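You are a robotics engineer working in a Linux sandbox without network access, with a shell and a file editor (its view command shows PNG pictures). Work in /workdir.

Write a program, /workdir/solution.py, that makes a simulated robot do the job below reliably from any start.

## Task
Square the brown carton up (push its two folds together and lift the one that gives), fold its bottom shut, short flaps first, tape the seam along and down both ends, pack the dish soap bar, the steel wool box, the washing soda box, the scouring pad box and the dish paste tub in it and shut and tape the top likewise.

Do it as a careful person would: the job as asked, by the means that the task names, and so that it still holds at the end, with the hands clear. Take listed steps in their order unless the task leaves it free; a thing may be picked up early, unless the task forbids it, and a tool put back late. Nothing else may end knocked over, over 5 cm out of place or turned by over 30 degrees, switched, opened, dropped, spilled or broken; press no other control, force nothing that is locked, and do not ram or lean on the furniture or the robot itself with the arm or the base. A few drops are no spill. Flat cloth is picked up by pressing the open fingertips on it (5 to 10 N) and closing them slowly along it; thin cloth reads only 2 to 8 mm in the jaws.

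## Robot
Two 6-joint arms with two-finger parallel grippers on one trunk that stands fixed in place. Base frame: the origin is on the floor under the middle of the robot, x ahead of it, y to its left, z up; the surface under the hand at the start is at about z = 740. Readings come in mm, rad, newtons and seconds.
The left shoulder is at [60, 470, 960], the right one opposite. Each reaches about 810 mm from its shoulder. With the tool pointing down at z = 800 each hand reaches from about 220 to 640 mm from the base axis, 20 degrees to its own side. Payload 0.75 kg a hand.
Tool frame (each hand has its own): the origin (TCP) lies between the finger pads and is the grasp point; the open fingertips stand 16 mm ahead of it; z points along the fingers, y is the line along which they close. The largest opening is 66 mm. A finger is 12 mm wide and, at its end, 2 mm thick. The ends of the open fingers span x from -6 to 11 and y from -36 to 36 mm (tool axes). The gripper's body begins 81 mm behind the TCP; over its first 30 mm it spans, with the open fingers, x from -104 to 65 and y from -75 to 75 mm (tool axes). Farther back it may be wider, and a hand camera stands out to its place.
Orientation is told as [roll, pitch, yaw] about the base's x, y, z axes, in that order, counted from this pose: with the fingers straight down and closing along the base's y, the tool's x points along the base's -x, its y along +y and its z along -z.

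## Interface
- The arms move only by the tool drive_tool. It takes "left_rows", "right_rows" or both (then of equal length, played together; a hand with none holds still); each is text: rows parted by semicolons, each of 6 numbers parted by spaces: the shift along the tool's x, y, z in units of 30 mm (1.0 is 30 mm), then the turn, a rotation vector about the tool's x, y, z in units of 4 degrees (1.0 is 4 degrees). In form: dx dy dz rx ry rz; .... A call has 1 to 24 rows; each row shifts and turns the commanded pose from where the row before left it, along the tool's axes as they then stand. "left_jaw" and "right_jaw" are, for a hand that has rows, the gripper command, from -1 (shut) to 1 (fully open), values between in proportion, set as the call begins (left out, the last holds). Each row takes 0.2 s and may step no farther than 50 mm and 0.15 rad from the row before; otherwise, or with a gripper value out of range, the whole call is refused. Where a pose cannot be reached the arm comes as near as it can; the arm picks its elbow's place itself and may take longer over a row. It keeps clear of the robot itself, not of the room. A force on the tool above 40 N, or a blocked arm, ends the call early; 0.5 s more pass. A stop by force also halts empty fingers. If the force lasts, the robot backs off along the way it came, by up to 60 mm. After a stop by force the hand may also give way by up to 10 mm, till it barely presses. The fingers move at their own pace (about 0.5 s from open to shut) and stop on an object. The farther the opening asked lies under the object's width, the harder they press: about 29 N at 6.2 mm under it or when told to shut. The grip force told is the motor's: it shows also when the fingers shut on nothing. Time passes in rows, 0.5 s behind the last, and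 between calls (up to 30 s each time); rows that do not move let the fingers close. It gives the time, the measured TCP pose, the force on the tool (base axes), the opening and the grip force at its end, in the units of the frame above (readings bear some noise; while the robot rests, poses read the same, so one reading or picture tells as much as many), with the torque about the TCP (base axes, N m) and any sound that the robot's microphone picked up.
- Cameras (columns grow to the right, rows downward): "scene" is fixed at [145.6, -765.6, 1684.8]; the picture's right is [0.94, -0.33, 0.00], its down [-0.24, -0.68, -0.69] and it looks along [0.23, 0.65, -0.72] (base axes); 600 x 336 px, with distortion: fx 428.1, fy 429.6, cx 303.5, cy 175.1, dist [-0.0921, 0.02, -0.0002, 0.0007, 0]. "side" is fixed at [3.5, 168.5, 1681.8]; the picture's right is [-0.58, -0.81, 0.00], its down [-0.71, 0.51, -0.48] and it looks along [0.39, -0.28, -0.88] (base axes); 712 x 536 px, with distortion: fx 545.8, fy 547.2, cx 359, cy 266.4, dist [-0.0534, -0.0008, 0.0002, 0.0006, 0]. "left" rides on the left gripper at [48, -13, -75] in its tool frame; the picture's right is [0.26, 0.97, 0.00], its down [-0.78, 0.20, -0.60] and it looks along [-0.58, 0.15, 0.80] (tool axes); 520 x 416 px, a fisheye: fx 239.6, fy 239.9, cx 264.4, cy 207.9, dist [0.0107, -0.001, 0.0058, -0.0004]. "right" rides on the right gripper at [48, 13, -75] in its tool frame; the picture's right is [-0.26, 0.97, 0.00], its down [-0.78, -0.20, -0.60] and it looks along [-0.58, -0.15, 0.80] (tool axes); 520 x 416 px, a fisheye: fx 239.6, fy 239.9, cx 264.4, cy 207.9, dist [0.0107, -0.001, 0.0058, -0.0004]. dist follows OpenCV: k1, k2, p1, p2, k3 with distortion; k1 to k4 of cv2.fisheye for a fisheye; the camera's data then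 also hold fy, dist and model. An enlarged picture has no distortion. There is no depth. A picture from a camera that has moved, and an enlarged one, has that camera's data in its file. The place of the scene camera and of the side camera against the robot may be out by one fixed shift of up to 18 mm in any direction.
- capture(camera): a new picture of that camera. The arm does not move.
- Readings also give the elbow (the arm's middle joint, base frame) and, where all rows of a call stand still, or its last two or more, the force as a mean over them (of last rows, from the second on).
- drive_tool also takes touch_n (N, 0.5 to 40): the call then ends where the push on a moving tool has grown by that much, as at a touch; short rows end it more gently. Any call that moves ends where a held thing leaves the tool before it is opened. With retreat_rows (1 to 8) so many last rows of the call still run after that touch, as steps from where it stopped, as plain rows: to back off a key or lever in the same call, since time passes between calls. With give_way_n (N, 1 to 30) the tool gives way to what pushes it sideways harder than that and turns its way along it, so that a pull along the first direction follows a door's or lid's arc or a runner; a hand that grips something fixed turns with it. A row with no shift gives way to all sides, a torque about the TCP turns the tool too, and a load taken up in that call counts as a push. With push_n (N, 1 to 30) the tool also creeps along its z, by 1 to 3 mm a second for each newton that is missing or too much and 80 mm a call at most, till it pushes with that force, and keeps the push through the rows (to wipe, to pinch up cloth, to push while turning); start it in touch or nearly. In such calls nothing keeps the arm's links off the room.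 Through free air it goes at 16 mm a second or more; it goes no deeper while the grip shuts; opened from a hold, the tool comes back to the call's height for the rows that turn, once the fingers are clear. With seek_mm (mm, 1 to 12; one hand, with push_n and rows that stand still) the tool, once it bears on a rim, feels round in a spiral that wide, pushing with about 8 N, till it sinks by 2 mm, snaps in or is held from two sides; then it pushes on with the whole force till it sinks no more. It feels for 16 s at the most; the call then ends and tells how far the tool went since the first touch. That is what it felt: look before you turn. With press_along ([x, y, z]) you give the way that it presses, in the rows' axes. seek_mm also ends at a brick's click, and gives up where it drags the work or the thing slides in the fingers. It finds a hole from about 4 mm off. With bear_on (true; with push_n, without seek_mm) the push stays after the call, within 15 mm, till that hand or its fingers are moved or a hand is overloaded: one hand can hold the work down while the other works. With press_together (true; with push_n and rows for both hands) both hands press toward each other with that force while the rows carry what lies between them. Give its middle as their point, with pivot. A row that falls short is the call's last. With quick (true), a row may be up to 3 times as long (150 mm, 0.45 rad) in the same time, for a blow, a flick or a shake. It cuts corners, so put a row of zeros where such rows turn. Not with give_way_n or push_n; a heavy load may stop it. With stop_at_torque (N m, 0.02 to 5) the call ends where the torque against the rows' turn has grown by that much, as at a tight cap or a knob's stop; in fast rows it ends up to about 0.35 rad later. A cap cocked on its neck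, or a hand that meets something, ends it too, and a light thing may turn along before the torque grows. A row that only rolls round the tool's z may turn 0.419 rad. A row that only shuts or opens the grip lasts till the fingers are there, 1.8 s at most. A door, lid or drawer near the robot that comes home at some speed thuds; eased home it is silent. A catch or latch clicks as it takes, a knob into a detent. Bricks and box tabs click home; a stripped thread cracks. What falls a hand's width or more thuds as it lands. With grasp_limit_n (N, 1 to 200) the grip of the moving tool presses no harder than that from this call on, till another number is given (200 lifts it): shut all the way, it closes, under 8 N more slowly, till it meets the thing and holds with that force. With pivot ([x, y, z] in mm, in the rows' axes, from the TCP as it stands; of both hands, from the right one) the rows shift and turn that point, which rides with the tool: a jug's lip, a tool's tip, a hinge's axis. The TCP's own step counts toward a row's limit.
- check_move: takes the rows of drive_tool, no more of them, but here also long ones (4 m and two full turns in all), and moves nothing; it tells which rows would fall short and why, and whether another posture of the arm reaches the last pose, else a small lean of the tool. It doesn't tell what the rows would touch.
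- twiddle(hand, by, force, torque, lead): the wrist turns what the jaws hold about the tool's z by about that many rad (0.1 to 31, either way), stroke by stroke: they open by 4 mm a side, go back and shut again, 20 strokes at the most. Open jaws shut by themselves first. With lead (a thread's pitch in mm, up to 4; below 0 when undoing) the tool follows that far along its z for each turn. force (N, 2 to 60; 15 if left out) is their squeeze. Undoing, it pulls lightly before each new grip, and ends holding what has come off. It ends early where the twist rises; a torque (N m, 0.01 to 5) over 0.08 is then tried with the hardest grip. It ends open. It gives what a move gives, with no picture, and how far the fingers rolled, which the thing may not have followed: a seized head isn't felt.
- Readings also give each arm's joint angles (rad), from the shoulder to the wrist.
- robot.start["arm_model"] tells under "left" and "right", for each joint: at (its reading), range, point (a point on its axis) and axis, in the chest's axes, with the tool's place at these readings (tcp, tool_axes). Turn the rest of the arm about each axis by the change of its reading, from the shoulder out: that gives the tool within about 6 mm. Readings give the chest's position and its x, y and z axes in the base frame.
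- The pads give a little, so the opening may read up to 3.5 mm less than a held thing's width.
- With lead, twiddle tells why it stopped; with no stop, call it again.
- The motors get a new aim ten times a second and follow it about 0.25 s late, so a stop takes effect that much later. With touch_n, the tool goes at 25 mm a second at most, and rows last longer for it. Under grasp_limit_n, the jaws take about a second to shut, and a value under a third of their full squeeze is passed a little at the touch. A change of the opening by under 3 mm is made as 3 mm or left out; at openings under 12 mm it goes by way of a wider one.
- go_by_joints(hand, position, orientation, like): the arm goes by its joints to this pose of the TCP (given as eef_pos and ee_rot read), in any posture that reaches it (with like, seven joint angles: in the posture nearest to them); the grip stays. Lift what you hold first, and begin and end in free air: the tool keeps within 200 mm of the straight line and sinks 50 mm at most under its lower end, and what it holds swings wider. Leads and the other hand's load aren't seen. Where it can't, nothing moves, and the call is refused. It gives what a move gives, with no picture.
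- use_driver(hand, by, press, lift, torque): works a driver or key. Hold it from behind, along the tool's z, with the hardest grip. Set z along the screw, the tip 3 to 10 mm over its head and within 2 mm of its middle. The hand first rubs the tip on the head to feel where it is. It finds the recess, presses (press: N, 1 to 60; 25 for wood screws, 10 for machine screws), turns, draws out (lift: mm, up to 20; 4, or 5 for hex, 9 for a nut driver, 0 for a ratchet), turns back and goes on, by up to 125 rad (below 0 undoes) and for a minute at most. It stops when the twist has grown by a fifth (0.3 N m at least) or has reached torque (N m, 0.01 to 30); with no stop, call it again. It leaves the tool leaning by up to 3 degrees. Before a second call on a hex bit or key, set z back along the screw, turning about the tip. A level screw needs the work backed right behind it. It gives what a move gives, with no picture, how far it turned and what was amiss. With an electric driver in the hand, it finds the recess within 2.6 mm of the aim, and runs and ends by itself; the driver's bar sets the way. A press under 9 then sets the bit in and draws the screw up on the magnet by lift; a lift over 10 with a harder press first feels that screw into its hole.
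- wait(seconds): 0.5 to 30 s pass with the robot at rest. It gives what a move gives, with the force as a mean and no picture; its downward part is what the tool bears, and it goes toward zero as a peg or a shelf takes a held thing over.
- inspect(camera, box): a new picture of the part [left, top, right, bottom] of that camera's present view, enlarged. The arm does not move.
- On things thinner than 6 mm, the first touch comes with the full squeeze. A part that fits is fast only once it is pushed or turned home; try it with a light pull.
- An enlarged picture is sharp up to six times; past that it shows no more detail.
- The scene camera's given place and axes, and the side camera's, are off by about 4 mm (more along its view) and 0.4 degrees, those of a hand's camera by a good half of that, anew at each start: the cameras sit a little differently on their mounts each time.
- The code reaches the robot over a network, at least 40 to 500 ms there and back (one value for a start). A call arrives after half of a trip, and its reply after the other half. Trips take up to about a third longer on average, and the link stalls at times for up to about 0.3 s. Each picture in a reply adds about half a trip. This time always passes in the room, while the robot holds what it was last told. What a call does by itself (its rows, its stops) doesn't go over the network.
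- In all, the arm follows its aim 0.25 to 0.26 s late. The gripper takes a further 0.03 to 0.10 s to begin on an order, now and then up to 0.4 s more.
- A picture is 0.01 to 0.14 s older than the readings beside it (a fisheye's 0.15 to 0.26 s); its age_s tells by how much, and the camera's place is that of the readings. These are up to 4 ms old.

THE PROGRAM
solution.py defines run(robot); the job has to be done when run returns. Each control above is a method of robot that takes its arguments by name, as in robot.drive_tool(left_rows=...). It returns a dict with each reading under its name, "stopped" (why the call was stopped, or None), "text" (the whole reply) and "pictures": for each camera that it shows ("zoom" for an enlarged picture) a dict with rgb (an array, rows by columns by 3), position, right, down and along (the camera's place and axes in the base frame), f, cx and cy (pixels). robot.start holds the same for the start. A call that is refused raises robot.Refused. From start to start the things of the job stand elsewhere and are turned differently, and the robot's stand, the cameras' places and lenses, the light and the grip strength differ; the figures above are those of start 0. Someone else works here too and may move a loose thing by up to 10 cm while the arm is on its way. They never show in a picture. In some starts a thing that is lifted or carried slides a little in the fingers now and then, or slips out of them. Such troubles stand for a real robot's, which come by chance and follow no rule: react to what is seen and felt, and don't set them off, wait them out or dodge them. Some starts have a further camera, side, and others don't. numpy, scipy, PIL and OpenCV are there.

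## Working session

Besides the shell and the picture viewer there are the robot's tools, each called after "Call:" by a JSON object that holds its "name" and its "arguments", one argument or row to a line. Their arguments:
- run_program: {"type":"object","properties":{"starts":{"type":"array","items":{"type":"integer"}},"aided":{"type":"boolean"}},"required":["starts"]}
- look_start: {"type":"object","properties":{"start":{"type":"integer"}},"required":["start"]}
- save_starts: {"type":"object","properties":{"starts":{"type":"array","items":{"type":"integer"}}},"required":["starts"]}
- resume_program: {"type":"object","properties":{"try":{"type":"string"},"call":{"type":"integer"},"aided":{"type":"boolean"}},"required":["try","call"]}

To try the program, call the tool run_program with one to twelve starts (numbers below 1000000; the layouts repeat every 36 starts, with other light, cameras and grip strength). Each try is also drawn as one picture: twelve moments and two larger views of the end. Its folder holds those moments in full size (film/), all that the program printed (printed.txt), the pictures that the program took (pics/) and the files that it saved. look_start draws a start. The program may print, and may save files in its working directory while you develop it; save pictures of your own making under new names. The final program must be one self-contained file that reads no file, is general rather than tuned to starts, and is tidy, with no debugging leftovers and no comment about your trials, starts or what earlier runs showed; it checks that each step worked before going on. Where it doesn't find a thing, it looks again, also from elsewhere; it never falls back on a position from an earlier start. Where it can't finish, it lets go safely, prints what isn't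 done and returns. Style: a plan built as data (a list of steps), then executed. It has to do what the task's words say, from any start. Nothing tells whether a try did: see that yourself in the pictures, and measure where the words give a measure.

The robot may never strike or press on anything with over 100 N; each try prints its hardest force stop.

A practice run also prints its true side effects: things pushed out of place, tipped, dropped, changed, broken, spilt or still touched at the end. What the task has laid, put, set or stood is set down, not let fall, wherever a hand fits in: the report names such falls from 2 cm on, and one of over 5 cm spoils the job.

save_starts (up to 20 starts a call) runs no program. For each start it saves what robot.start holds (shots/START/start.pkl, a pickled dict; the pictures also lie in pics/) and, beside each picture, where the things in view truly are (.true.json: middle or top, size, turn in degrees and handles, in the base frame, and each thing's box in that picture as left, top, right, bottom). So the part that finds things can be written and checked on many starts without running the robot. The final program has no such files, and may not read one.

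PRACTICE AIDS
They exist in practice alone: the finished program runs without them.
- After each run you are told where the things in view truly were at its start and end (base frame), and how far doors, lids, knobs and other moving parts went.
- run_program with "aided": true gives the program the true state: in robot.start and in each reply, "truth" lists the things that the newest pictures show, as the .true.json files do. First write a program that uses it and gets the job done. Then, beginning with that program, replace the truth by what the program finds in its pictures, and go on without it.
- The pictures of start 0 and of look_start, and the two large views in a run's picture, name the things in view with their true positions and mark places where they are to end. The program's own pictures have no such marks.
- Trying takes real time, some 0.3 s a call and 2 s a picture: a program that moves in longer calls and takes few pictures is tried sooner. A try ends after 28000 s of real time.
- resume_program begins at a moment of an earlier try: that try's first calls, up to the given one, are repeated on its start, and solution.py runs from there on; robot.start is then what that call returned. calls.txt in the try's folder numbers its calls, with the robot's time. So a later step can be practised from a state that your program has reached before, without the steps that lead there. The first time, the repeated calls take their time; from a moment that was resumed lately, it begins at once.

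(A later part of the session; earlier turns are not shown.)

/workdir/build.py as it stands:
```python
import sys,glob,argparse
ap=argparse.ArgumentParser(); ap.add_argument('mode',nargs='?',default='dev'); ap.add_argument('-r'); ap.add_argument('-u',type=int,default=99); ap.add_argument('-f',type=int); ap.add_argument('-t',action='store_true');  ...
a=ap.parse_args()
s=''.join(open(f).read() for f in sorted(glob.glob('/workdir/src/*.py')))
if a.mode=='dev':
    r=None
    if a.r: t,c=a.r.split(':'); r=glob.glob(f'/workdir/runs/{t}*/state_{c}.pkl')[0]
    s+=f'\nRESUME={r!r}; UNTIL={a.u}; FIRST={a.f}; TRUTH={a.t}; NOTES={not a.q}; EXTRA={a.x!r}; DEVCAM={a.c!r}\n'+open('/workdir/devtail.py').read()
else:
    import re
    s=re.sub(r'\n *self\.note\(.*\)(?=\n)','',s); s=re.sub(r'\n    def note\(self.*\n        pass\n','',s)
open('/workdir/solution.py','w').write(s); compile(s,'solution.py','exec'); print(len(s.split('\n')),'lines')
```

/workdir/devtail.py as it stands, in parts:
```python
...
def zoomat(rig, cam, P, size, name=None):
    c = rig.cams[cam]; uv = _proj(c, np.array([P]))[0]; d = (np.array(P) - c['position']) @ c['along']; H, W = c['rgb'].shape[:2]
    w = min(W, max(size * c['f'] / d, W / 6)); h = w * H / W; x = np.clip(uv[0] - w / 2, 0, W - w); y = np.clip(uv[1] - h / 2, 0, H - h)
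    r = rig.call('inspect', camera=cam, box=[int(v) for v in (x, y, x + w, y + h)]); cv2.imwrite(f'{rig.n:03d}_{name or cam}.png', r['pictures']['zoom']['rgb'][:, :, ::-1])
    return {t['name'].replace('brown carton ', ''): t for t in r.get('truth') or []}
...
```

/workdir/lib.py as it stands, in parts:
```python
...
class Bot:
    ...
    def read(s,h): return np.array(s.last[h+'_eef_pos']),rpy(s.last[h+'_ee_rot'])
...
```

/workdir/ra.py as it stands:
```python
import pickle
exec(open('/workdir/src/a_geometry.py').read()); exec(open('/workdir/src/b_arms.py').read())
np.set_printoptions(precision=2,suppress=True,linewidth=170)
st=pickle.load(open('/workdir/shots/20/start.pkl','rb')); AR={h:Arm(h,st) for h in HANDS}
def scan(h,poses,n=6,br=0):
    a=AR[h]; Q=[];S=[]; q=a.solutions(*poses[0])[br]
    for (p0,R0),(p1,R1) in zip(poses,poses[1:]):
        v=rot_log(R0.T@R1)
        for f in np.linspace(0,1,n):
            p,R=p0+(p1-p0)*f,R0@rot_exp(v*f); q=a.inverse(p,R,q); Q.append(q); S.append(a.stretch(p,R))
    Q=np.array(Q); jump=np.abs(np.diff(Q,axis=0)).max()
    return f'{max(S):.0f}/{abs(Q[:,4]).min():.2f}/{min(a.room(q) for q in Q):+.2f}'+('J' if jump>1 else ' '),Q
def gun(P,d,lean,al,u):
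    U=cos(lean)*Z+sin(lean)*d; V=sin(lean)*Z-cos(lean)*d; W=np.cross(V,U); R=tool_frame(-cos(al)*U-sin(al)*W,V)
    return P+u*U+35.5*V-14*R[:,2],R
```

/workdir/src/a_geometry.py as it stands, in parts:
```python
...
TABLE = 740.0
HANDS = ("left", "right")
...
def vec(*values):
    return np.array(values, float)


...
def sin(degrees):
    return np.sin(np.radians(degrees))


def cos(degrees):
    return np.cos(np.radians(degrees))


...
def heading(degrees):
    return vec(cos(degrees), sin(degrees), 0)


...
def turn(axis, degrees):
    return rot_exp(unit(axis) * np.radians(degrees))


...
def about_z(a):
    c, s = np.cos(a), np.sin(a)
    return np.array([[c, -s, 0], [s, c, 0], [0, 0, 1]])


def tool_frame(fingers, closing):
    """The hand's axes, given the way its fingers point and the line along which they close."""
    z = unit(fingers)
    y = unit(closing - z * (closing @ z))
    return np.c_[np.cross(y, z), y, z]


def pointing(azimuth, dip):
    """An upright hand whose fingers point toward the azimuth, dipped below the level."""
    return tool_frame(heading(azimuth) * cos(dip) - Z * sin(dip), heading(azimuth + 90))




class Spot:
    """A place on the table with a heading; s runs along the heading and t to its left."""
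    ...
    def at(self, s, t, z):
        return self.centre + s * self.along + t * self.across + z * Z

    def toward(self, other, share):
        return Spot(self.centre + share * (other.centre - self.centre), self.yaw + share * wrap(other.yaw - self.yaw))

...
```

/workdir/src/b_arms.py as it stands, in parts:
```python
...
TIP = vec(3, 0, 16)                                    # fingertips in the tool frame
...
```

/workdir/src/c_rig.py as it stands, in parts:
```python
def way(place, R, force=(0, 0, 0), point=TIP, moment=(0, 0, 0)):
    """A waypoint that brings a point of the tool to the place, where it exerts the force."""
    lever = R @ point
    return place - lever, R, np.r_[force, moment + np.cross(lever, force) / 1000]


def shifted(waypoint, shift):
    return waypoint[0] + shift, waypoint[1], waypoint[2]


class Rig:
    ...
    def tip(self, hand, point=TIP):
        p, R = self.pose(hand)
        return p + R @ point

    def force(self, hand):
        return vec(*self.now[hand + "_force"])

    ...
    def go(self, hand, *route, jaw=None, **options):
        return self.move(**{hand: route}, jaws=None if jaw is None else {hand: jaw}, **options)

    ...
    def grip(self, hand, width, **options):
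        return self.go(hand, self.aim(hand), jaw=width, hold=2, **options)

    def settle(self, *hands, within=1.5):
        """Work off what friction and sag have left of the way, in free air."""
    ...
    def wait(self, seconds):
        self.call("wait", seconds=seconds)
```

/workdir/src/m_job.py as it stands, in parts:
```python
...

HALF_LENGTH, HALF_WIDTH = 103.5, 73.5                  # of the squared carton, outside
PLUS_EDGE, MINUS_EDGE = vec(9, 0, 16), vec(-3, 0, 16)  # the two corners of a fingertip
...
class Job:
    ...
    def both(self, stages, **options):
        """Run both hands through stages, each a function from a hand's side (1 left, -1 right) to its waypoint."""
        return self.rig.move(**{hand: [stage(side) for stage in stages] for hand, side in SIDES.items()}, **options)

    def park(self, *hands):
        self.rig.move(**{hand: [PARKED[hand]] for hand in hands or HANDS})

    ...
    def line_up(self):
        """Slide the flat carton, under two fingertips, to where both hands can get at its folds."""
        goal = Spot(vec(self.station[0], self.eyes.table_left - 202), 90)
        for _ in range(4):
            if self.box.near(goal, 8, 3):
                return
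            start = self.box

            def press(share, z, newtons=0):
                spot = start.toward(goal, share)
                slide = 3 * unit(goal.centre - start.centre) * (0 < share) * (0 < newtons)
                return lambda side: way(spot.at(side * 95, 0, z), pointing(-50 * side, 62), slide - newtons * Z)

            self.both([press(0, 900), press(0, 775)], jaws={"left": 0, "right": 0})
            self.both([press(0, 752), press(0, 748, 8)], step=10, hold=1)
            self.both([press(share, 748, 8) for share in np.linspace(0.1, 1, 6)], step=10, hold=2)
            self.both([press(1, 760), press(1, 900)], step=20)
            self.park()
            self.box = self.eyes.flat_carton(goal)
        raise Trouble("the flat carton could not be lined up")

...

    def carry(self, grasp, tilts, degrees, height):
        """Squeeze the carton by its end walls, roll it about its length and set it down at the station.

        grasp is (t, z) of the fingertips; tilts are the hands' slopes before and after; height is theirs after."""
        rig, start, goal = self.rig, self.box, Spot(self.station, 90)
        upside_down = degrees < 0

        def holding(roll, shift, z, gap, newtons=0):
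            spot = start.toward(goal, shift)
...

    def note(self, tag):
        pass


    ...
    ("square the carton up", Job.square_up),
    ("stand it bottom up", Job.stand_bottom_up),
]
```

Call:
{"name": "resume_program", "arguments": {
  "try": "046_start20",
  "call": 29,
  "aided": true
}}

```text
start 20: the program ran to its end; ended at 94 s after 15 calls; force stops 0; side effects: ct box right is still touched; ct box left is still touched; picture: runs/047_start20/film.png
truly, at the start (base frame, mm): brown carton middle [441.0, 70.0, 742.0], turned -90.0 degrees; dish soap bar middle [344.0, -255.0, 755.0], turned -88.0 degrees; brown carton inside top [396.0, 70.0, 813.0], turned -90.0 degrees; steel wool box middle [425.0, -255.0, 760.0], turned -92.0 degrees; washing soda box middle [506.0, -255.0, 758.0], turned -89.0 degrees; scouring pad box middle [587.0, -255.0, 759.0], turned -91.0 degrees; dish paste tub middle [650.0, -343.0, 759.0], turned -104.0 degrees; brown carton left wall middle [441.0, 100.0, 748.0], turned to 2.0 degrees (shut 90.0, open 0.0); brown carton left bottom flap middle [359.0, 100.0, 748.0], turned to 0.0 degrees (shut 90.0, open 0.0); folded blue t-shirt middle [461.0, -424.0, 770.0], turned -89.0 degrees; brown carton front bottom flap middle [355.0, 70.0, 742.0], turned to 0.0 degrees (shut 90.0, open 0.0); folded cream t-shirt middle [467.0, -419.0, 750.0], turned -91.0 degrees; brown carton left top flap middle [523.0, 100.0, 748.0], turned to 0.0 degrees (shut 90.0, open 0.0); brown carton front top flap middle [527.0, 70.0, 742.0], turned to 0.0 degrees (shut 90.0, open 0.0); brown carton back wall middle [441.0, -70.0, 751.0], turned to 178.0 degrees (shut 90.0, open 0.0); brown carton back bottom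 flap middle [355.0, -70.0, 751.0], turned to 0.0 degrees (shut 90.0, open 0.0)
truly, at the end (base frame, mm): brown carton middle [391.0, 25.0, 742.0], turned -92.0 degrees; dish soap bar middle [344.0, -255.0, 755.0], turned -88.0 degrees; brown carton inside top [346.0, 27.0, 813.0], turned -92.0 degrees; steel wool box middle [425.0, -255.0, 760.0], turned -92.0 degrees; washing soda box middle [506.0, -255.0, 758.0], turned -89.0 degrees; scouring pad box middle [587.0, -255.0, 759.0], turned -91.0 degrees; dish paste tub middle [650.0, -343.0, 759.0], turned -104.0 degrees; brown carton left wall middle [394.0, 129.0, 814.0], turned to 91.7 degrees (shut 90.0, open 0.0); brown carton right wall middle [387.0, -74.0, 814.0], turned to 91.7 degrees (shut 90.0, open 0.0); brown carton left bottom flap middle [312.0, 132.0, 814.0], turned to -0.0 degrees (shut 90.0, open 0.0); brown carton right bottom flap middle [305.0, -71.0, 814.0], turned to 0.0 degrees (shut 90.0, open 0.0); brown carton left top flap middle [477.0, 126.0, 814.0], turned to -0.0 degrees (shut 90.0, open 0.0); brown carton right top flap middle [469.0, -77.0, 814.0], turned to 0.0 degrees (shut 90.0, open 0.0); brown carton back wall middle [391.0, 30.0, 885.0], turned to 88.3 degrees (shut 90.0, open 0.0); brown carton back bottom flap middle [305.0, 33.0, 885.0], turned to 0.0 degrees (shut 90.0, open 0.0); brown carton back top flap middle [477.0, 26.0, 885.0], turned to 0.0 degrees (shut 90.0, open 0.0)
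truly, parts that move: brown carton left wall turns from 90 (shut) to 0 (open) degrees: 2 at the start, 2 to 135 on the way, 91.7 at the end; brown carton left bottom flap turns from 90 (shut) to 0 (open) degrees: 0 at the start, 0 to 0 on the way, -0 at the end; brown carton front bottom flap turns from 90 (shut) to 0 (open) degrees: 0 at the start, 0 to 0.2 on the way, 0.2 at the end; brown carton left top flap turns from 90 (shut) to 0 (open) degrees: 0 at the start, 0 to 0 on the way, -0 at the end; brown carton front top flap turns from 90 (shut) to 0 (open) degrees: 0 at the start, 0 to 0.2 on the way, 0.2 at the end; brown carton back wall turns from 90 (shut) to 0 (open) degrees: 178 at the start, 45 to 178 on the way, 88.3 at the end; brown carton back bottom flap turns from 90 (shut) to 0 (open) degrees: 0 at the start, 0 to 0 on the way, 0 at the end; brown carton right bottom flap turns from 90 (shut) to 0 (open) degrees: -0 at the start, -0 to -0 on the way, 0 at the end
#36 sq: l[385.5 136.2 811.5] d[ 3.2  1.8 -1.5] F[-5. 15.  2.] r[377.7 -78.2 811.8] d[ 2.6 -2.7 -1.1] F[ -5. -18.   4.] Kw=89 Lw=91 Rw=91 box[391.  28. 814.] 88 tilt0
#38 z820: l[385.7 136.6 816.2] d[ 3.4  2.2 -3.7] F[ 2. 14. -6.] r[376.9 -77.8 815. ] d[ 2.  -2.3 -4.9] F[  0. -13.  -6.] Kw=88 Lw=92 Rw=92 box[391.   28.5 814. ] 88 tilt0
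#40 z830: l[386.6 136.7 825.7] d[ 4.2  2.3 -4.1] F[ 2. 12. -5.] r[378.4 -77.4 827.7] d[ 3.3 -1.9 -2.2] F[  2. -10.  -6.] Kw=88 Lw=92 Rw=92 box[390.5  28.5 814. ] 88 tilt0
#42 z845: l[386.4 136.4 840.5] d[ 4.1  2.  -4.4] F[ 1. 15. -6.] r[376.8 -77.6 841.2] d[ 1.9 -2.1 -3.7] F[  1. -14.  -4.] Kw=88 Lw=92 Rw=92 box[390.5  28.  814. ] 88 tilt0
#44 z860: l[385.8 136.6 857. ] d[ 3.5  2.3 -2.9] F[ 1. 13. -6.] r[376.5 -77.5 856.5] d[ 1.6 -2.  -3.4] F[  0. -13.  -5.] Kw=88 Lw=92 Rw=92 box[390.5  27.5 814. ] 88 tilt0
```

```bash
cd /workdir; cat > x.py <<'E'
b=job.box
def H(z,gap,N=0,tilt=35,roll=0):
    return lambda side: way(b.at(side*(HALF_LENGTH+gap+6*sin(tilt)),0,z),pointing(b.yaw+180*(side>0),tilt)@about_z(np.radians(roll*side)),-side*N*b.along)
job.both([H(960,70),H(860,30)],jaws={'left':44,'right':44})
for name,jaw,N,tilt,roll in(('shut',0,9,35,0),('shut flat',0,9,5,0),('open flat',44,9,5,0),('open 20',44,20,35,0),('shut 60',0,9,55,0)):
    job.both([H(845,15,0,tilt,roll)],jaws={'left':jaw,'right':jaw},step=15,hold=2); rig.settle(*HANDS)
    job.both([H(845,-2,0,tilt,roll),H(845,-2,N,tilt,roll)],step=4,hold=2)
    job.both([H(870,-2,N,tilt,roll)],step=4,hold=1); job.note(name)
    job.both([H(843,-2,N,tilt,roll),H(843,0,0,tilt,roll),H(843,15,0,tilt,roll)],step=4,hold=1)
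E
python3 build.py -t -r 046:29 -x /workdir/x.py
```

```text
573 lines
```

Call:
{"name": "resume_program", "arguments": {
  "try": "046_start20",
  "call": 29,
  "aided": true
}}

```text
start 20: the program ran to its end; ended at 146 s after 39 calls; force stops 0; side effects: ct box right is still touched; picture: runs/048_start20/film.png
truly, at the start (base frame, mm): brown carton middle [441.0, 70.0, 742.0], turned -90.0 degrees; dish soap bar middle [344.0, -255.0, 755.0], turned -88.0 degrees; brown carton inside top [396.0, 70.0, 813.0], turned -90.0 degrees; steel wool box middle [425.0, -255.0, 760.0], turned -92.0 degrees; washing soda box middle [506.0, -255.0, 758.0], turned -89.0 degrees; scouring pad box middle [587.0, -255.0, 759.0], turned -91.0 degrees; dish paste tub middle [650.0, -343.0, 759.0], turned -104.0 degrees; brown carton left wall middle [441.0, 100.0, 748.0], turned to 2.0 degrees (shut 90.0, open 0.0); brown carton left bottom flap middle [359.0, 100.0, 748.0], turned to 0.0 degrees (shut 90.0, open 0.0); folded blue t-shirt middle [461.0, -424.0, 770.0], turned -89.0 degrees; brown carton front bottom flap middle [355.0, 70.0, 742.0], turned to 0.0 degrees (shut 90.0, open 0.0); folded cream t-shirt middle [467.0, -419.0, 750.0], turned -91.0 degrees; brown carton left top flap middle [523.0, 100.0, 748.0], turned to 0.0 degrees (shut 90.0, open 0.0); brown carton front top flap middle [527.0, 70.0, 742.0], turned to 0.0 degrees (shut 90.0, open 0.0); brown carton back wall middle [441.0, -70.0, 751.0], turned to 178.0 degrees (shut 90.0, open 0.0); brown carton back bottom flap middle [355.0, -70.0, 751.0], turned to 0.0 degrees (shut 90.0, open 0.0)
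truly, at the end (base frame, mm): brown carton middle [393.0, 7.0, 742.0], turned -90.0 degrees; dish soap bar middle [344.0, -255.0, 755.0], turned -88.0 degrees; steel wool box middle [425.0, -255.0, 760.0], turned -92.0 degrees; washing soda box middle [506.0, -255.0, 758.0], turned -89.0 degrees; scouring pad box middle [587.0, -255.0, 759.0], turned -91.0 degrees; dish paste tub middle [650.0, -343.0, 759.0], turned -104.0 degrees; brown carton right wall middle [393.0, -91.0, 814.0], turned to 93.5 degrees (shut 90.0, open 0.0); brown carton left wall middle [394.0, 113.0, 813.0], turned to 93.5 degrees (shut 90.0, open 0.0); brown carton right bottom flap middle [310.0, -90.0, 813.0], turned to 0.0 degrees (shut 90.0, open 0.0); brown carton right top flap middle [475.0, -91.0, 813.0], turned to -0.0 degrees (shut 90.0, open 0.0); brown carton left bottom flap middle [312.0, 113.0, 813.0], turned to -0.0 degrees (shut 90.0, open 0.0); brown carton left top flap middle [477.0, 112.0, 813.0], turned to -0.0 degrees (shut 90.0, open 0.0); brown carton back wall middle [393.0, 15.0, 885.0], turned to 86.5 degrees (shut 90.0, open 0.0); brown carton back bottom flap middle [307.0, 16.0, 885.0], turned to 0.0 degrees (shut 90.0, open 0.0); brown carton back top flap middle [480.0, 15.0, 885.0], turned to 0.0 degrees (shut 90.0, open 0.0); brown carton front bottom flap middle [307.0, 7.0, 742.0], turned to 0.2 degrees (shut 90.0, open 0.0)
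truly, parts that move: brown carton left wall turns from 90 (shut) to 0 (open) degrees: 2 at the start, 2 to 127.8 on the way, 93.5 at the end; brown carton left bottom flap turns from 90 (shut) to 0 (open) degrees: 0 at the start, 0 to 0 on the way, -0 at the end; brown carton front bottom flap turns from 90 (shut) to 0 (open) degrees: 0 at the start, 0 to 0.2 on the way, 0.2 at the end; brown carton left top flap turns from 90 (shut) to 0 (open) degrees: 0 at the start, 0 to 0 on the way, -0 at the end; brown carton front top flap turns from 90 (shut) to 0 (open) degrees: 0 at the start, 0 to 0.2 on the way, 0.2 at the end; brown carton back wall turns from 90 (shut) to 0 (open) degrees: 178 at the start, 52.2 to 178 on the way, 86.5 at the end; brown carton back bottom flap turns from 90 (shut) to 0 (open) degrees: 0 at the start, 0 to 0 on the way, 0 at the end; brown carton right bottom flap turns from 90 (shut) to 0 (open) degrees: 0 at the start, 0 to 0 on the way, 0 at the end
#36 shut: l[397.2 134.6 869.5] d[ 3.   0.7 -0.5] F[-0.  8. -5.] r[385.9 -78.5 862.8] d[-0.9 -2.5 -7.1] F[-1. -8. -5.] Kw=114 Lw=66 Rw=66 box[391.5  33.5 838.5] 88 tilt15
#43 shut flat: l[396.  133.7 867.9] d[ 1.9  2.8 -2.1] F[ 6. 11. -6.] r[387.9 -75.  864.6] d[ 0.9 -2.  -5.2] F[ 6. -9. -7.] Kw=90 Lw=90 Rw=90 box[391.5  30.  829. ] 87 tilt1
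#51 open flat: l[393.2 133.5 866.9] d[-0.9  2.5 -3.1] F[ 5. 13. -8.] r[389.  -75.5 865.4] d[ 1.9 -2.5 -4.4] F[  5. -14.  -7.] Kw=90 Lw=90 Rw=90 box[393.5  29.  833. ] 88 tilt1
#59 open 20: l[384.5 116.9 874.6] d[ -9.4 -16.8   4.3] F[ 2.  2. -5.] r[375.2 -57.8 878.5] d[-11.3  17.8   8.2] F[ 0. -1. -5.] Kw=52 Lw=128 Rw=128 box[396.5  20.  852.5] 88 tilt24
#67 shut 60: l[391.6 137.3 867.4] d[-2.4  1.9 -2.6] F[-0. 13. -6.] r[389.  -78.9 868. ] d[ 2.3 -1.4 -2. ] F[ -1. -13.  -4.] Kw=87 Lw=93 Rw=93 box[393.5  26.  814. ] 90 tilt0
```

```bash
cd /workdir; cat > x.py <<'E'
b=job.box
def H(z,gap,N=0,tilt=35,roll=0):
    return lambda side: way(b.at(side*(HALF_LENGTH+gap+6*sin(tilt)),0,z),pointing(b.yaw+180*(side>0),tilt)@about_z(np.radians(-roll*side)),-side*N*b.along)
job.both([H(960,70),H(860,30)],jaws={'left':44,'right':44})
last=0
for name,jaw,N,tilt,roll in(('15',44,6,15,0),('22',44,6,22,0),('28',44,6,28,0),('r20',44,6,20,180),('r30',44,6,30,180),('r40',44,6,40,180),('r50',44,6,50,180)):
    if roll!=last: job.both([H(950,40,0,30,last),H(950,40,0,30,90),H(950,40,0,30,roll)]); last=roll
    z=840 if roll==0 else 860
    job.both([H(z,15,0,tilt,roll)],jaws={'left':jaw,'right':jaw},step=15,hold=2); rig.settle(*HANDS)
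    job.both([H(z,-2,0,tilt,roll),H(z,-2,N,tilt,roll)],step=4,hold=2)
    job.both([H(z+20,-2,N,tilt,roll)],step=4,hold=1); job.note(name)
    job.both([H(z-2,-2,N,tilt,roll),H(z-2,0,0,tilt,roll),H(z-2,15,0,tilt,roll)],step=4,hold=1)
E
python3 build.py -t -r 046:29 -x /workdir/x.py
```

```text
573 lines
```

Call:
{"name": "resume_program", "arguments": {
  "try": "046_start20",
  "call": 29,
  "aided": true
}}

```text
start 20: the program ran to its end; ended at 164 s after 50 calls; force stops 0; side effects: ct box left is still touched; picture: runs/049_start20/film.png
truly, at the start (base frame, mm): brown carton middle [441.0, 70.0, 742.0], turned -90.0 degrees; dish soap bar middle [344.0, -255.0, 755.0], turned -88.0 degrees; brown carton inside top [396.0, 70.0, 813.0], turned -90.0 degrees; steel wool box middle [425.0, -255.0, 760.0], turned -92.0 degrees; washing soda box middle [506.0, -255.0, 758.0], turned -89.0 degrees; scouring pad box middle [587.0, -255.0, 759.0], turned -91.0 degrees; dish paste tub middle [650.0, -343.0, 759.0], turned -104.0 degrees; brown carton left wall middle [441.0, 100.0, 748.0], turned to 2.0 degrees (shut 90.0, open 0.0); brown carton left bottom flap middle [359.0, 100.0, 748.0], turned to 0.0 degrees (shut 90.0, open 0.0); folded blue t-shirt middle [461.0, -424.0, 770.0], turned -89.0 degrees; brown carton front bottom flap middle [355.0, 70.0, 742.0], turned to 0.0 degrees (shut 90.0, open 0.0); folded cream t-shirt middle [467.0, -419.0, 750.0], turned -91.0 degrees; brown carton left top flap middle [523.0, 100.0, 748.0], turned to 0.0 degrees (shut 90.0, open 0.0); brown carton front top flap middle [527.0, 70.0, 742.0], turned to 0.0 degrees (shut 90.0, open 0.0); brown carton back wall middle [441.0, -70.0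, 751.0], turned to 178.0 degrees (shut 90.0, open 0.0); brown carton back bottom flap middle [355.0, -70.0, 751.0], turned to 0.0 degrees (shut 90.0, open 0.0)
truly, at the end (base frame, mm): brown carton middle [402.0, 101.0, 742.0], turned -91.0 degrees; dish soap bar middle [344.0, -255.0, 755.0], turned -88.0 degrees; brown carton inside top [358.0, 102.0, 813.0], turned -91.0 degrees; steel wool box middle [425.0, -255.0, 760.0], turned -92.0 degrees; washing soda box middle [506.0, -255.0, 758.0], turned -89.0 degrees; scouring pad box middle [587.0, -255.0, 759.0], turned -91.0 degrees; dish paste tub middle [650.0, -343.0, 759.0], turned -104.0 degrees; brown carton left wall middle [404.0, 171.0, 807.0], turned to 63.8 degrees (shut 90.0, open 0.0); brown carton left bottom flap middle [322.0, 173.0, 807.0], turned to -0.0 degrees (shut 90.0, open 0.0); brown carton right wall middle [399.0, -32.0, 806.0], turned to 63.8 degrees (shut 90.0, open 0.0); brown carton left top flap middle [486.0, 169.0, 807.0], turned to -0.0 degrees (shut 90.0, open 0.0); brown carton right bottom flap middle [316.0, -30.0, 806.0], turned to 0.0 degrees (shut 90.0, open 0.0); brown carton back wall middle [401.0, 39.0, 871.0], turned to 116.2 degrees (shut 90.0, open 0.0); brown carton right top flap middle [481.0, -34.0, 806.0], turned to -0.0 degrees (shut 90.0, open 0.0); brown carton back bottom flap middle [314.0, 41.0, 871.0], turned to 0.0 degrees (shut 90.0, open 0.0); brown carton back top flap middle [487.0, 37.0, 871.0], turned to 0.0 degrees (shut 90.0, open 0.0)
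truly, parts that move: brown carton left wall turns from 90 (shut) to 0 (open) degrees: 2 at the start, 2 to 92.1 on the way, 63.8 at the end; brown carton left bottom flap turns from 90 (shut) to 0 (open) degrees: 0 at the start, 0 to 0 on the way, -0 at the end; brown carton front bottom flap turns from 90 (shut) to 0 (open) degrees: 0 at the start, 0 to 0.2 on the way, 0.2 at the end; brown carton left top flap turns from 90 (shut) to 0 (open) degrees: 0 at the start, 0 to 0 on the way, -0 at the end; brown carton front top flap turns from 90 (shut) to 0 (open) degrees: 0 at the start, 0 to 0.3 on the way, 0.3 at the end; brown carton back wall turns from 90 (shut) to 0 (open) degrees: 178 at the start, 87.9 to 178 on the way, 116.2 at the end; brown carton back bottom flap turns from 90 (shut) to 0 (open) degrees: 0 at the start, 0 to 0 on the way, 0 at the end; brown carton right bottom flap turns from 90 (shut) to 0 (open) degrees: 0 at the start, 0 to 0 on the way, 0 at the end
#35 15: l[394.2 134.4 855.9] d[-0.   2.4 -4.2] F[ 5.  8. -6.] r[386.7 -76.  852.2] d[-0.2 -2.  -7.8] F[ 6. -6. -6.] Kw=91 Lw=89 Rw=89 box[390.   29.  828.5] 88 tilt0
#43 22: l[398.3 135.  857.5] d[ 4.1  2.3 -2.5] F[ 5. 10. -5.] r[389.2 -76.7 858.9] d[ 2.3 -2.  -1.1] F[ 6. -7. -6.] Kw=92 Lw=88 Rw=88 box[393.5  29.5 815. ] 88 tilt1
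#50 28: l[399.3 134.9 859.6] d[ 4.9  1.6 -0.3] F[ 2. 10. -5.] r[388.4 -78.1 856.9] d[ 1.5 -2.7 -2.9] F[  2. -11.  -6.] Kw=92 Lw=88 Rw=88 box[393.5  29.5 814. ] 88 tilt0
#58 r20: l[394.2 126.2 882.5] d[ 0.2 -6.2  2.3] F[ 5. -0. -4.] r[385.2 -70.2 878.8] d[-1.6  4.2 -1.3] F[ 4. -0. -6.] Kw=113 Lw=67 Rw=67 box[394.5  35.  839. ] 88 tilt15
#64 r30: l[391.8 129.5 881.9] d[-2.3 -3.9  1.9] F[ 1.  1. -5.] r[384.6 -71.6 881.3] d[-2.2  3.8  1.2] F[-0. -2. -5.] Kw=114 Lw=66 Rw=66 box[395.5  45.  828.5] 87 tilt10
#72 r40: l[391.2 127.9 881.7] d[-2.9 -6.3  1.6] F[-1.  1. -5.] r[383.3 -71.4 878.7] d[-3.5  4.9 -1.3] F[-0. -1. -5.] Kw=115 Lw=65 Rw=65 box[395.5  46.  828.5] 88 tilt10
#78 r50: l[391.1 129.  881.8] d[-3.1 -6.   1.7] F[-0.  3. -4.] r[381.5 -72.  880.2] d[-5.2  5.   0.2] F[ 0. -2. -4.] Kw=114 Lw=66 Rw=66 box[396.   46.5 827.5] 88 tilt9
```

```bash
cd /workdir; cat > x.py <<'E'
b=job.box; h='right'
def where():
    t=zoomat(rig,'side',b.at(0,0,745),600)['brown carton']; return vec(*t['centre'])
rig.go(h,way(b.at(-20,0,850),pointing(55,80)),jaw=0)
p0=where(); sg=1
for name,R in [(f'+x{t}',pointing(55,90-t)) for t in(20,35,45,55)]+[(f'y{t}',pointing(55,90-t)@about_z(np.pi/2)) for t in(15,30,45)]+[(f'-x{t}',pointing(55,90-t)@about_z(np.radians(-160))) for t in(15,25)]:
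    lift=6*abs(R[2,0]); P=b.at(-20,0,748+lift)
    rig.go(h,way(P+50*Z,R)); rig.go(h,way(P+6*Z,R),way(P,R,-8*Z),step=10,hold=1)
    t0=rig.tip(h); rig.go(h,way(P+sg*20*Y,R,-8*Z+sg*3*Y),step=5,hold=1); t1=rig.tip(h); F=rig.force(h)
    rig.go(h,way(P+sg*20*Y+10*Z,R),way(P+60*Z,R),step=15); p=where(); print(name,'tip',(t1-t0),'carton',p-p0,F); p0=p; sg=-sg
E
python3 build.py -t -r 046:8 -x /workdir/x.py
```

```text
573 lines
```

Call:
{"name": "resume_program", "arguments": {
  "try": "046_start20",
  "call": 8,
  "aided": true
}}

```text
start 20: the program ran to its end; ended at 96 s after 49 calls; force stops 0; side effects: none; picture: runs/050_start20/film.png
truly, at the start (base frame, mm): brown carton middle [441.0, 70.0, 742.0], turned -90.0 degrees; dish soap bar middle [344.0, -255.0, 755.0], turned -88.0 degrees; brown carton inside top [396.0, 70.0, 813.0], turned -90.0 degrees; steel wool box middle [425.0, -255.0, 760.0], turned -92.0 degrees; washing soda box middle [506.0, -255.0, 758.0], turned -89.0 degrees; scouring pad box middle [587.0, -255.0, 759.0], turned -91.0 degrees; dish paste tub middle [650.0, -343.0, 759.0], turned -104.0 degrees; brown carton left wall middle [441.0, 100.0, 748.0], turned to 2.0 degrees (shut 90.0, open 0.0); brown carton left bottom flap middle [359.0, 100.0, 748.0], turned to 0.0 degrees (shut 90.0, open 0.0); folded blue t-shirt middle [461.0, -424.0, 770.0], turned -89.0 degrees; brown carton front bottom flap middle [355.0, 70.0, 742.0], turned to 0.0 degrees (shut 90.0, open 0.0); folded cream t-shirt middle [467.0, -419.0, 750.0], turned -91.0 degrees; brown carton left top flap middle [523.0, 100.0, 748.0], turned to 0.0 degrees (shut 90.0, open 0.0); brown carton front top flap middle [527.0, 70.0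, 742.0], turned to 0.0 degrees (shut 90.0, open 0.0); brown carton back wall middle [441.0, -70.0, 751.0], turned to 178.0 degrees (shut 90.0, open 0.0); brown carton back bottom flap middle [355.0, -70.0, 751.0], turned to 0.0 degrees (shut 90.0, open 0.0)
truly, at the end (base frame, mm): brown carton middle [413.0, 135.0, 742.0], turned -93.0 degrees; dish soap bar middle [344.0, -255.0, 755.0], turned -88.0 degrees; brown carton inside top [368.0, 138.0, 813.0], turned -93.0 degrees; steel wool box middle [425.0, -255.0, 760.0], turned -92.0 degrees; washing soda box middle [506.0, -255.0, 758.0], turned -89.0 degrees; scouring pad box middle [587.0, -255.0, 759.0], turned -91.0 degrees; dish paste tub middle [650.0, -343.0, 759.0], turned -104.0 degrees; brown carton back wall middle [405.0, -4.0, 751.0], turned to 178.0 degrees (shut 90.0, open 0.0); brown carton back bottom flap middle [318.0, 1.0, 751.0], turned to 0.0 degrees (shut 90.0, open 0.0); brown carton back top flap middle [491.0, -9.0, 751.0], turned to 0.0 degrees (shut 90.0, open 0.0); brown carton front bottom flap middle [327.0, 140.0, 742.0], turned to 0.1 degrees (shut 90.0, open 0.0); brown carton left wall middle [414.0, 165.0, 748.0], turned to 2.0 degrees (shut 90.0, open 0.0); brown carton left bottom flap middle [332.0, 170.0, 748.0], turned to 0.0 degrees (shut 90.0, open 0.0); brown carton front top flap middle [499.0, 130.0, 742.0], turned to 0.1 degrees (shut 90.0, open 0.0); brown carton left top flap middle [497.0, 161.0, 748.0], turned to 0.0 degrees (shut 90.0, open 0.0); red tape gun middle [661.0, -21.0, 769.0], turned 90.0 degrees
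truly, parts that move: brown carton left wall turns from 90 (shut) to 0 (open) degrees: 2 at the start, 2 to 2 on the way, 2 at the end; brown carton left bottom flap turns from 90 (shut) to 0 (open) degrees: 0 at the start, 0 to 0 on the way, 0 at the end; brown carton front bottom flap turns from 90 (shut) to 0 (open) degrees: 0 at the start, 0 to 0.1 on the way, 0.1 at the end; brown carton left top flap turns from 90 (shut) to 0 (open) degrees: 0 at the start, 0 to 0 on the way, 0 at the end; brown carton front top flap turns from 90 (shut) to 0 (open) degrees: 0 at the start, 0 to 0.1 on the way, 0.1 at the end; brown carton back wall turns from 90 (shut) to 0 (open) degrees: 178 at the start, 178 to 178 on the way, 178 at the end; brown carton back bottom flap turns from 90 (shut) to 0 (open) degrees: 0 at the start, 0 to 0 on the way, 0 at the end; brown carton right bottom flap turns from 90 (shut) to 0 (open) degrees: -0 at the start, -0 to 0.1 on the way, 0.1 at the end
+x20 tip [ 5.5 19.6 -0.1] carton [ 6. 21.  0.] [ -4.7 -11.2  16.1]
  IKWARN #18 right far 449 room 0.51 q4 0.12 dq 0.04 [0.96, 0.71, 1.67, 0.0, 0.15, -0.0]
  IKWARN #19 right far 453 room 0.54 q4 0.12 dq 0.05 [0.94, 0.68, 1.73, 0.1, 0.12, -0.11]
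+x35 tip [ -1.3 -14.6   0.5] carton [ -1. -16.   0.] [3.4 8.9 6.1]
  IKWARN #21 right far 437 room 0.63 q4 0.03 dq 0.17 [0.97, 0.59, 1.79, 0.14, -0.03, -0.13]
  IKWARN #22 right far 426 room 0.50 q4 0.05 dq 0.05 [0.97, 0.72, 1.78, 0.03, -0.14, -0.03]
  IKWARN #23 right far 443 room 0.47 q4 0.10 dq 0.06 [0.99, 0.75, 1.7, 0.23, -0.1, -0.21]
  IKWARN #24 right far 442 room 0.48 q4 0.01 dq 0.23 [0.99, 0.74, 1.7, 0.25, -0.09, -0.22]
+x45 tip [ 0.4 19.  -0.1] carton [4. 8. 0.] [-4.3 -8.2 14. ]
  IKWARN #26 right far 410 room 0.61 q4 0.17 dq 0.52 [0.97, 0.61, 1.9, 0.02, -0.33, -0.01]
  [26] right hand out of reach, approached as far as the arm can: row 1 (row 1: the arm can't take that pose from this posture; short by 22.0 mm and 0.052 rad)
  IKWARN #28 right far 417 room 0.47 q4 0.10 dq 0.31 [0.97, 0.75, 1.87, 0.01, -0.44, -0.01]
+x55 tip [  3.3 -24.6  -0.9] carton [0. 0. 0.] [ 2.7  3.2 11.9]
  IKWARN #32 right far 519 room 0.47 q4 0.00 dq 0.68 [0.96, 0.75, 1.28, 0.0, 0.85, 1.57]
y15 tip [ 3.9 19.2  0.1] carton [ 3. 23.  0.] [ -4.4 -14.1  18.9]
y30 tip [ -1.2 -13.9   0.3] carton [  0. -17.   0.] [ 3.6 10.  10. ]
  IKWARN #42 right far 450 room 0.62 q4 0.05 dq 0.16 [0.96, 0.6, 1.8, -0.02, -0.05, 1.59]
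  IKWARN #43 right far 425 room 0.49 q4 0.07 dq 0.02 [0.96, 0.73, 1.78, -0.0, -0.16, 1.57]
  IKWARN #44 right far 441 room 0.46 q4 0.12 dq 0.05 [0.99, 0.76, 1.71, 0.16, -0.12, 1.43]
  IKWARN #45 right far 441 room 0.47 q4 0.03 dq 0.11 [0.99, 0.76, 1.71, 0.16, -0.11, 1.43]
y45 tip [ 4.5 18.2  0.1] carton [ 4. 20.  0.] [ -3.7 -12.3  19.9]
  IKWARN #47 right far 517 room 0.27 q4 0.00 dq 0.17 [0.97, 0.74, 1.3, -0.0, 0.84, -2.78]
-x15 tip [ -0.6 -14.6   0.3] carton [  0. -18.   0.] [ 3.9 11.1  9.6]
-x25 tip [ 7.2 21.   0. ] carton [ 9. 23.  0.] [ -4.3 -13.5  18.5]
```

```bash
cd /workdir
python3 - <<'E'
s=open('/workdir/src/m_job.py').read()
a=s.index("    def carry(self"); b=s.index("    def note(self")
s=s[:a]+'''    def roll_over(self, degrees, tall, wide):
        """Squeeze the carton between two fingertips, roll it about its length and set it down at the station.

        tall and wide are half its present height and depth."""
        rig, start, goal = self.rig, self.box, Spot(self.station, 90)

        def holding(share, lift, gap, newtons=0):
            spot, angle = start.toward(goal, share), degrees * share
            roll = 1.06 * angle - 95
            dip = 8 + 22 * sin(roll) ** 2
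            z = TABLE + tall * abs(cos(angle)) + wide * abs(sin(angle)) + lift
            return lambda side: way(spot.at(side * (HALF_LENGTH + gap), 0, z),
                                    pointing(spot.yaw + 180 * (side > 0), dip) @ about_z(-side * np.radians(roll)),
                                    -side * newtons * spot.along)

        self.both([holding(0, 150, 70), holding(0, 20, 30)], jaws={"left": 0, "right": 0})
        self.both([holding(0, 0, 10)], step=15)
        rig.settle(*HANDS)
        self.both([holding(0, 0, 0), holding(0, 0, 0, 8)], step=4, hold=2)
        self.note("squeezed")
        self.both([holding(0, 25, 0, 8)], step=8)
        self.note("lifted")
        self.both([holding(share, 25, 0, 8) for share in np.linspace(0.1, 0.5, 5)], step=10, spin=5)
        self.note("half")
        self.both([holding(share, 25, 0, 8) for share in np.linspace(0.6, 1, 5)], step=10, spin=5)
        self.note("rolled")
        self.both([holding(1, -3, 0, 8)], step=6, hold=2)
        self.note("down")
        self.both([holding(1, 0, 0), holding(1, 3, 25)], step=6)
        self.both([holding(1, 30, 50), holding(1, 150, 90)])
        self.park()
        self.box = self.eyes.standing(goal)

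    def stand_bottom_up(self):
        self.roll_over(90, HALF_WIDTH, 120.5)

'''+s[b:]
open('/workdir/src/m_job.py','w').write(s)
E
python3 build.py -t -r 046:29
```

```text
572 lines
```

Call:
{"name": "resume_program", "arguments": {
  "try": "046_start20",
  "call": 29,
  "aided": true
}}

```text
start 20: the program ran to its end; ended at 116 s after 21 calls; force stops 0; side effects: none; picture: runs/051_start20/film.png
truly, at the start (base frame, mm): brown carton middle [441.0, 70.0, 742.0], turned -90.0 degrees; dish soap bar middle [344.0, -255.0, 755.0], turned -88.0 degrees; brown carton inside top [396.0, 70.0, 813.0], turned -90.0 degrees; steel wool box middle [425.0, -255.0, 760.0], turned -92.0 degrees; washing soda box middle [506.0, -255.0, 758.0], turned -89.0 degrees; scouring pad box middle [587.0, -255.0, 759.0], turned -91.0 degrees; dish paste tub middle [650.0, -343.0, 759.0], turned -104.0 degrees; brown carton left wall middle [441.0, 100.0, 748.0], turned to 2.0 degrees (shut 90.0, open 0.0); brown carton left bottom flap middle [359.0, 100.0, 748.0], turned to 0.0 degrees (shut 90.0, open 0.0); folded blue t-shirt middle [461.0, -424.0, 770.0], turned -89.0 degrees; brown carton front bottom flap middle [355.0, 70.0, 742.0], turned to 0.0 degrees (shut 90.0, open 0.0); folded cream t-shirt middle [467.0, -419.0, 750.0], turned -91.0 degrees; brown carton left top flap middle [523.0, 100.0, 748.0], turned to 0.0 degrees (shut 90.0, open 0.0); brown carton front top flap middle [527.0, 70.0, 742.0], turned to 0.0 degrees (shut 90.0, open 0.0); brown carton back wall middle [441.0, -70.0, 751.0], turned to 178.0 degrees (shut 90.0, open 0.0); brown carton back bottom flap middle [355.0, -70.0, 751.0], turned to 0.0 degrees (shut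 90.0, open 0.0)
truly, at the end (base frame, mm): brown carton middle [427.0, -109.0, 742.0], turned -75.0 degrees; dish soap bar middle [343.0, -278.0, 755.0], turned -88.0 degrees; steel wool box middle [427.0, -260.0, 760.0], turned -89.0 degrees; washing soda box middle [506.0, -255.0, 758.0], turned -89.0 degrees; scouring pad box middle [587.0, -255.0, 759.0], turned -91.0 degrees; dish paste tub middle [650.0, -343.0, 759.0], turned -104.0 degrees; brown carton right bottom flap middle [374.0, -225.0, 813.0], turned to 0.8 degrees (shut 90.0, open 0.0); brown carton back bottom flap middle [342.0, -125.0, 885.0], turned to 0.0 degrees (shut 90.0, open 0.0); brown carton right wall middle [453.0, -204.0, 814.0], turned to 92.6 degrees (shut 90.0, open 0.0); brown carton back wall middle [426.0, -102.0, 885.0], turned to 87.4 degrees (shut 90.0, open 0.0); folded blue t-shirt middle [461.0, -424.0, 770.0], turned -89.0 degrees; folded cream t-shirt middle [467.0, -419.0, 750.0], turned -91.0 degrees; brown carton front bottom flap middle [344.0, -131.0, 742.0], turned to 0.2 degrees (shut 90.0, open 0.0); brown carton right top flap middle [533.0, -182.0, 814.0], turned to 0.0 degrees (shut 90.0, open 0.0); brown carton back top flap middle [509.0, -79.0, 885.0], turned to 0.0 degrees (shut 90.0, open 0.0); brown carton left bottom flap middle [320.0, -29.0, 814.0], turned to -0.0 degrees (shut 90.0, open 0.0)
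truly, parts that move: brown carton left wall turns from 90 (shut) to 0 (open) degrees: 2 at the start, 2 to 131.7 on the way, 92.8 at the end; brown carton left bottom flap turns from 90 (shut) to 0 (open) degrees: 0 at the start, 0 to 0 on the way, -0 at the end; brown carton front bottom flap turns from 90 (shut) to 0 (open) degrees: 0 at the start, 0 to 0.2 on the way, 0.2 at the end; brown carton left top flap turns from 90 (shut) to 0 (open) degrees: 0 at the start, 0 to 0 on the way, -0 at the end; brown carton front top flap turns from 90 (shut) to 0 (open) degrees: 0 at the start, 0 to 0 on the way, 0 at the end; brown carton back wall turns from 90 (shut) to 0 (open) degrees: 178 at the start, 48.3 to 178 on the way, 87.4 at the end; brown carton back bottom flap turns from 90 (shut) to 0 (open) degrees: 0 at the start, 0 to 0 on the way, 0 at the end; brown carton right bottom flap turns from 90 (shut) to 0 (open) degrees: 0 at the start, 0 to 0.8 on the way, 0.8 at the end
#35 squeezed: l[394.6 133.7 811.5] d[ 0.4  1.2 -1.9] F[-4. 14.  3.] r[389.2 -75.3 812.9] d[ 2.2 -0.8 -0.6] F[ -6. -16.   4.] Kw=88 Lw=92 Rw=92 box[390.5  29.  814. ] 88 tilt0
#37 lifted: l[393.5 127.9 835.2] d[-0.6 -4.5 -3.3] F[ 6.  1. -5.] r[385.  -69.1 842. ] d[-1.9  5.2  3.3] F[ 6.  0. -3.] Kw=65 Lw=115 Rw=115 box[390.   24.  824.5] 88 tilt8
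  IKWARN #38 left far 370 room 0.01 q4 0.93 dq 0.11 [-0.41, 0.41, 2.06, -1.65, 1.06, -3.04]
  IKWARN #38 right far 380 room 0.01 q4 0.80 dq 0.12 [0.52, 0.43, 2.02, 1.76, 0.97, 3.04]
#39 half: l[385.  116.8 902.3] d[-4.4 -6.2  0.1] F[ 1. -2.  2.] r[380.  -76.8 907.7] d[-5.8  7.1  5.3] F[2. 1. 2.] Kw=88 Lw=92 Rw=92 box[384.5  -2.  814. ] 90 tilt0
  IKWARN #40 left far 361 room -0.08 q4 1.07 dq 6.25 [-0.41, 0.43, 2.07, -1.71, 1.11, 3.13]
  IKWARN #40 right far 369 room -0.08 q4 0.99 dq 6.25 [0.51, 0.45, 2.04, 1.81, 1.03, -3.13]
  [40] right hand out of reach, approached as far as the arm can: row 2 (row 2: joint 6 at its end (1 is at the shoulder); short by 2.0 mm and 0.07 rad)
#43 rolled: l[382.6 115.3 902.9] d[-0.9  0.3 -1.9] F[-1. -0.  3.] r[378.4 -77.8 904.4] d[-0.5 -0.2 -1.6] F[-0. -0.  2.] Kw=88 Lw=92 Rw=92 box[384.5  -2.  814. ] 90 tilt0
#46 down: l[378.5 110.4 848. ] d[-6.3 -3.2 -9.3] F[-3.  2.  4.] r[379.5 -85.8 856.7] d[-5.3  7.7 -0.9] F[-1.  2.  6.] Kw=48 Lw=132 Rw=132 box[411.5 -39.5 796. ] 108 tilt0
   box [ 426.5 -105.5  813.5] 105.0 tilt 0 Kw=87 Rw=93
== 3 stand it bottom up done at call 50 t=116
```

```bash
cd /workdir; cat > /tmp/s.py <<'E'
exec(open('/workdir/ra.py').read())
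for xc,yc,ys in((415,-21,10),(415,29,10),(415,129,110),(400,129,110),(400,79,60)):
  for ang in(35,45,55):
    o=[]
    for sg in(1,-1):
      for br in (0,1):
        P=[]
        for f in np.linspace(0,1,7):
            Rr=turn(Y,90*f); c=vec(xc+(385-xc)*f,yc+(ys-yc)*f,740+73.5*cos(90*f)+120.5*sin(90*f)+15)
            R=Rr@tool_frame(heading(-ang)*cos(8*(1-f))-Z*sin(8*(1-f)),sg*Z); P.append((c+Rr@vec(-98,20,71.75)-R@TIP,R))
        P=[(P[0][0]-45*P[0][1][:,2],P[0][1])]+P+[(P[-1][0]-45*P[-1][1][:,2],P[-1][1])]
        s,Q=scan('left',P,br=br); o.append(s)
    print(xc,yc,ys,ang,*o)
E
python3 /tmp/s.py
```

```text
415 -21 10 35 544/0.33/+0.66  544/0.33/-0.06J 540/0.32/-0.00J 540/0.32/-0.08J
415 -21 10 45 519/0.07/+0.48J 519/0.07/+0.36J 516/0.05/+0.46J 516/0.05/+0.24J
415 -21 10 55 497/0.22/-0.08J 497/0.22/+0.73  494/0.23/-0.05J 494/0.23/-0.02J
415 29 10 35 544/0.29/+0.66  544/0.29/-0.01J 540/0.27/+0.03J 540/0.27/-0.02J
415 29 10 45 519/0.04/+0.16  519/0.04/+0.63  516/0.04/+0.33  516/0.04/+0.62 
415 29 10 55 497/0.27/-0.08J 497/0.27/+0.58  494/0.28/-0.07J 494/0.28/-0.03J
415 129 110 35 497/0.12/+0.38  497/0.12/-0.00J 494/0.11/+0.03J 494/0.11/-0.07J
415 129 110 45 472/0.17/-0.04J 472/0.17/+0.30  468/0.19/-0.05J 468/0.19/-0.05J
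415 129 110 55 452/0.47/-0.04J 452/0.47/+0.29  449/0.48/+0.07  449/0.48/-0.03J
400 129 110 35 497/0.14/+0.37  497/0.14/-0.08J 494/0.12/-0.07J 494/0.12/+0.01J
400 129 110 45 472/0.15/-0.03J 472/0.15/+0.28  468/0.17/-0.08J 468/0.17/-0.08J
400 129 110 55 452/0.45/-0.03J 452/0.45/+0.26  449/0.47/+0.01  449/0.47/-0.02J
400 79 60 35 519/0.23/+0.54  519/0.23/-0.01J 515/0.21/+0.07J 515/0.21/-0.04J
400 79 60 45 493/0.07/-0.03J 493/0.07/+0.44J 490/0.08/+0.07J 490/0.08/+0.38J
400 79 60 55 473/0.35/-0.08J 473/0.35/+0.40  470/0.36/-0.09J 470/0.36/-0.03J
```

```bash
cd /workdir; python3 - <<'E'
s=open('/workdir/src/m_job.py').read()
a=s.index("    def roll_over(self"); b=s.index("    def note(self")
s=s[:a]+'''    def stand_bottom_up(self):
        """Pinch the upper bottom flap of the lying tube, and swing it up till the tube stands at the station."""
        rig, start, goal = self.rig, self.box, Spot(self.station, 90)

        def pinching(share, lift=0, back=0):
            spot, rolled = start.toward(goal, share), 90 * share
            swung = turn(spot.along, rolled)
            middle = spot.at(0, 0, TABLE + HALF_WIDTH * cos(rolled) + HALF_HEIGHT * sin(rolled) + lift)
            dip = 8 * (1 - share)
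            R = swung @ tool_frame(heading(spot.yaw - 118) * cos(dip) - Z * sin(dip), Z)
            return way(middle + swung @ (20 * spot.along + 96 * spot.across + 71.75 * Z) - back * R[:, 2], R)

        rig.go("left", shifted(pinching(0, 0, 50), 110 * Z), pinching(0, 0, 45), jaw=36)
        rig.settle("left")
        rig.go("left", pinching(0), step=10)
        rig.settle("left")
        rig.grip("left", 0)
        self.note("pinched")
        rig.go("left", pinching(0, 18), *[pinching(share, 18) for share in np.linspace(0.1, 1, 10)], step=14, spin=5)
        self.note("swung")
        rig.go("left", pinching(1, 4), pinching(1, -4), step=6, hold=1)
        self.note("down")
        rig.grip("left", 36)
        rig.go("left", pinching(1, 50, 15), step=15)
        self.park("left")
        self.box = self.eyes.standing(goal)

    def fold_short_flaps(self, hinge):
        rig, box = self.rig, self.box

        def pushing(angle, bite=0, newtons=0, reach=36):
            def stage(side):
                out, lean = side * box.along, np.interp(angle, [60, 120], [25, 10])
                normal = out * cos(angle) + Z * sin(angle)
                place = box.at(side * 101.75, 0, hinge) + reach * (Z * cos(angle) - out * sin(angle)) + (3 - bite) * normal
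                return way(place, tool_frame(-Z * cos(lean) - out * sin(lean), box.along), -newtons * normal)
            return stage

        self.both([pushing(0, -30, reach=110), pushing(0, -15)], jaws={"left": 0, "right": 0})
        rig.settle(*HANDS)
        self.both([pushing(0), pushing(15, 0, 3), pushing(30, 0, 4)], step=8, hold=1)
        self.note("30")
        self.both([pushing(angle, 0, 4) for angle in (45, 60, 75, 90)], step=8, hold=1)
        self.note("90")
        self.both([pushing(angle, 0, 4) for angle in (105, 120, 135)] + [pushing(140, 4, 10)], step=8, hold=1)
        self.note("over")
        rig.wait(12)
        self.both([pushing(angle, -4) for angle in (120, 100, 80)] + [pushing(70, -90)], step=10)
        self.park()
        self.box = self.eyes.standing(box)

    def turn_by_flap(self, hinge, yaw):
        """Turn the standing carton on the spot by its near long flap."""
        rig, start, goal = self.rig, self.box, Spot(self.station, yaw)

        def pinching(share, z):
            spot = start.toward(goal, share)
            return way(spot.at(0, 71.75, hinge + z), tool_frame(0.25 * spot.along - Z, spot.across))

        rig.go("right", pinching(0, 95), jaw=36)
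        rig.settle("right")
        rig.go("right", pinching(0, 40), step=15)
        rig.settle("right")
        rig.grip("right", 0)
        rig.go("right", *[pinching(share, 40) for share in np.linspace(0.1, 1, 10)], hold=1)
        rig.settle("right")
        self.box = goal
        self.note("turned")

'''+s[b:]
s=s.replace("HALF_LENGTH, HALF_WIDTH = 103.5, 73.5                  # of the squared carton, outside","HALF_LENGTH, HALF_WIDTH, HALF_HEIGHT = 103.5, 73.5, 120.5   # of the squared carton, outside, with its flaps out")
s=s.replace('''    ("stand it bottom up", Job.stand_bottom_up),
''','''    ("stand it bottom up", Job.stand_bottom_up),
    ("fold the short bottom flaps", Job.fold_short_flaps, 908),
    ("turn the carton", Job.turn_by_flap, 912, 135),
''')
s=s.replace("goal = Spot(vec(self.station[0], self.eyes.table_left - 202), 90)","goal = Spot(vec(408, self.eyes.table_left - 202), 90)")
open('/workdir/src/m_job.py','w').write(s)
E
python3 build.py -t
```

```text
607 lines
```

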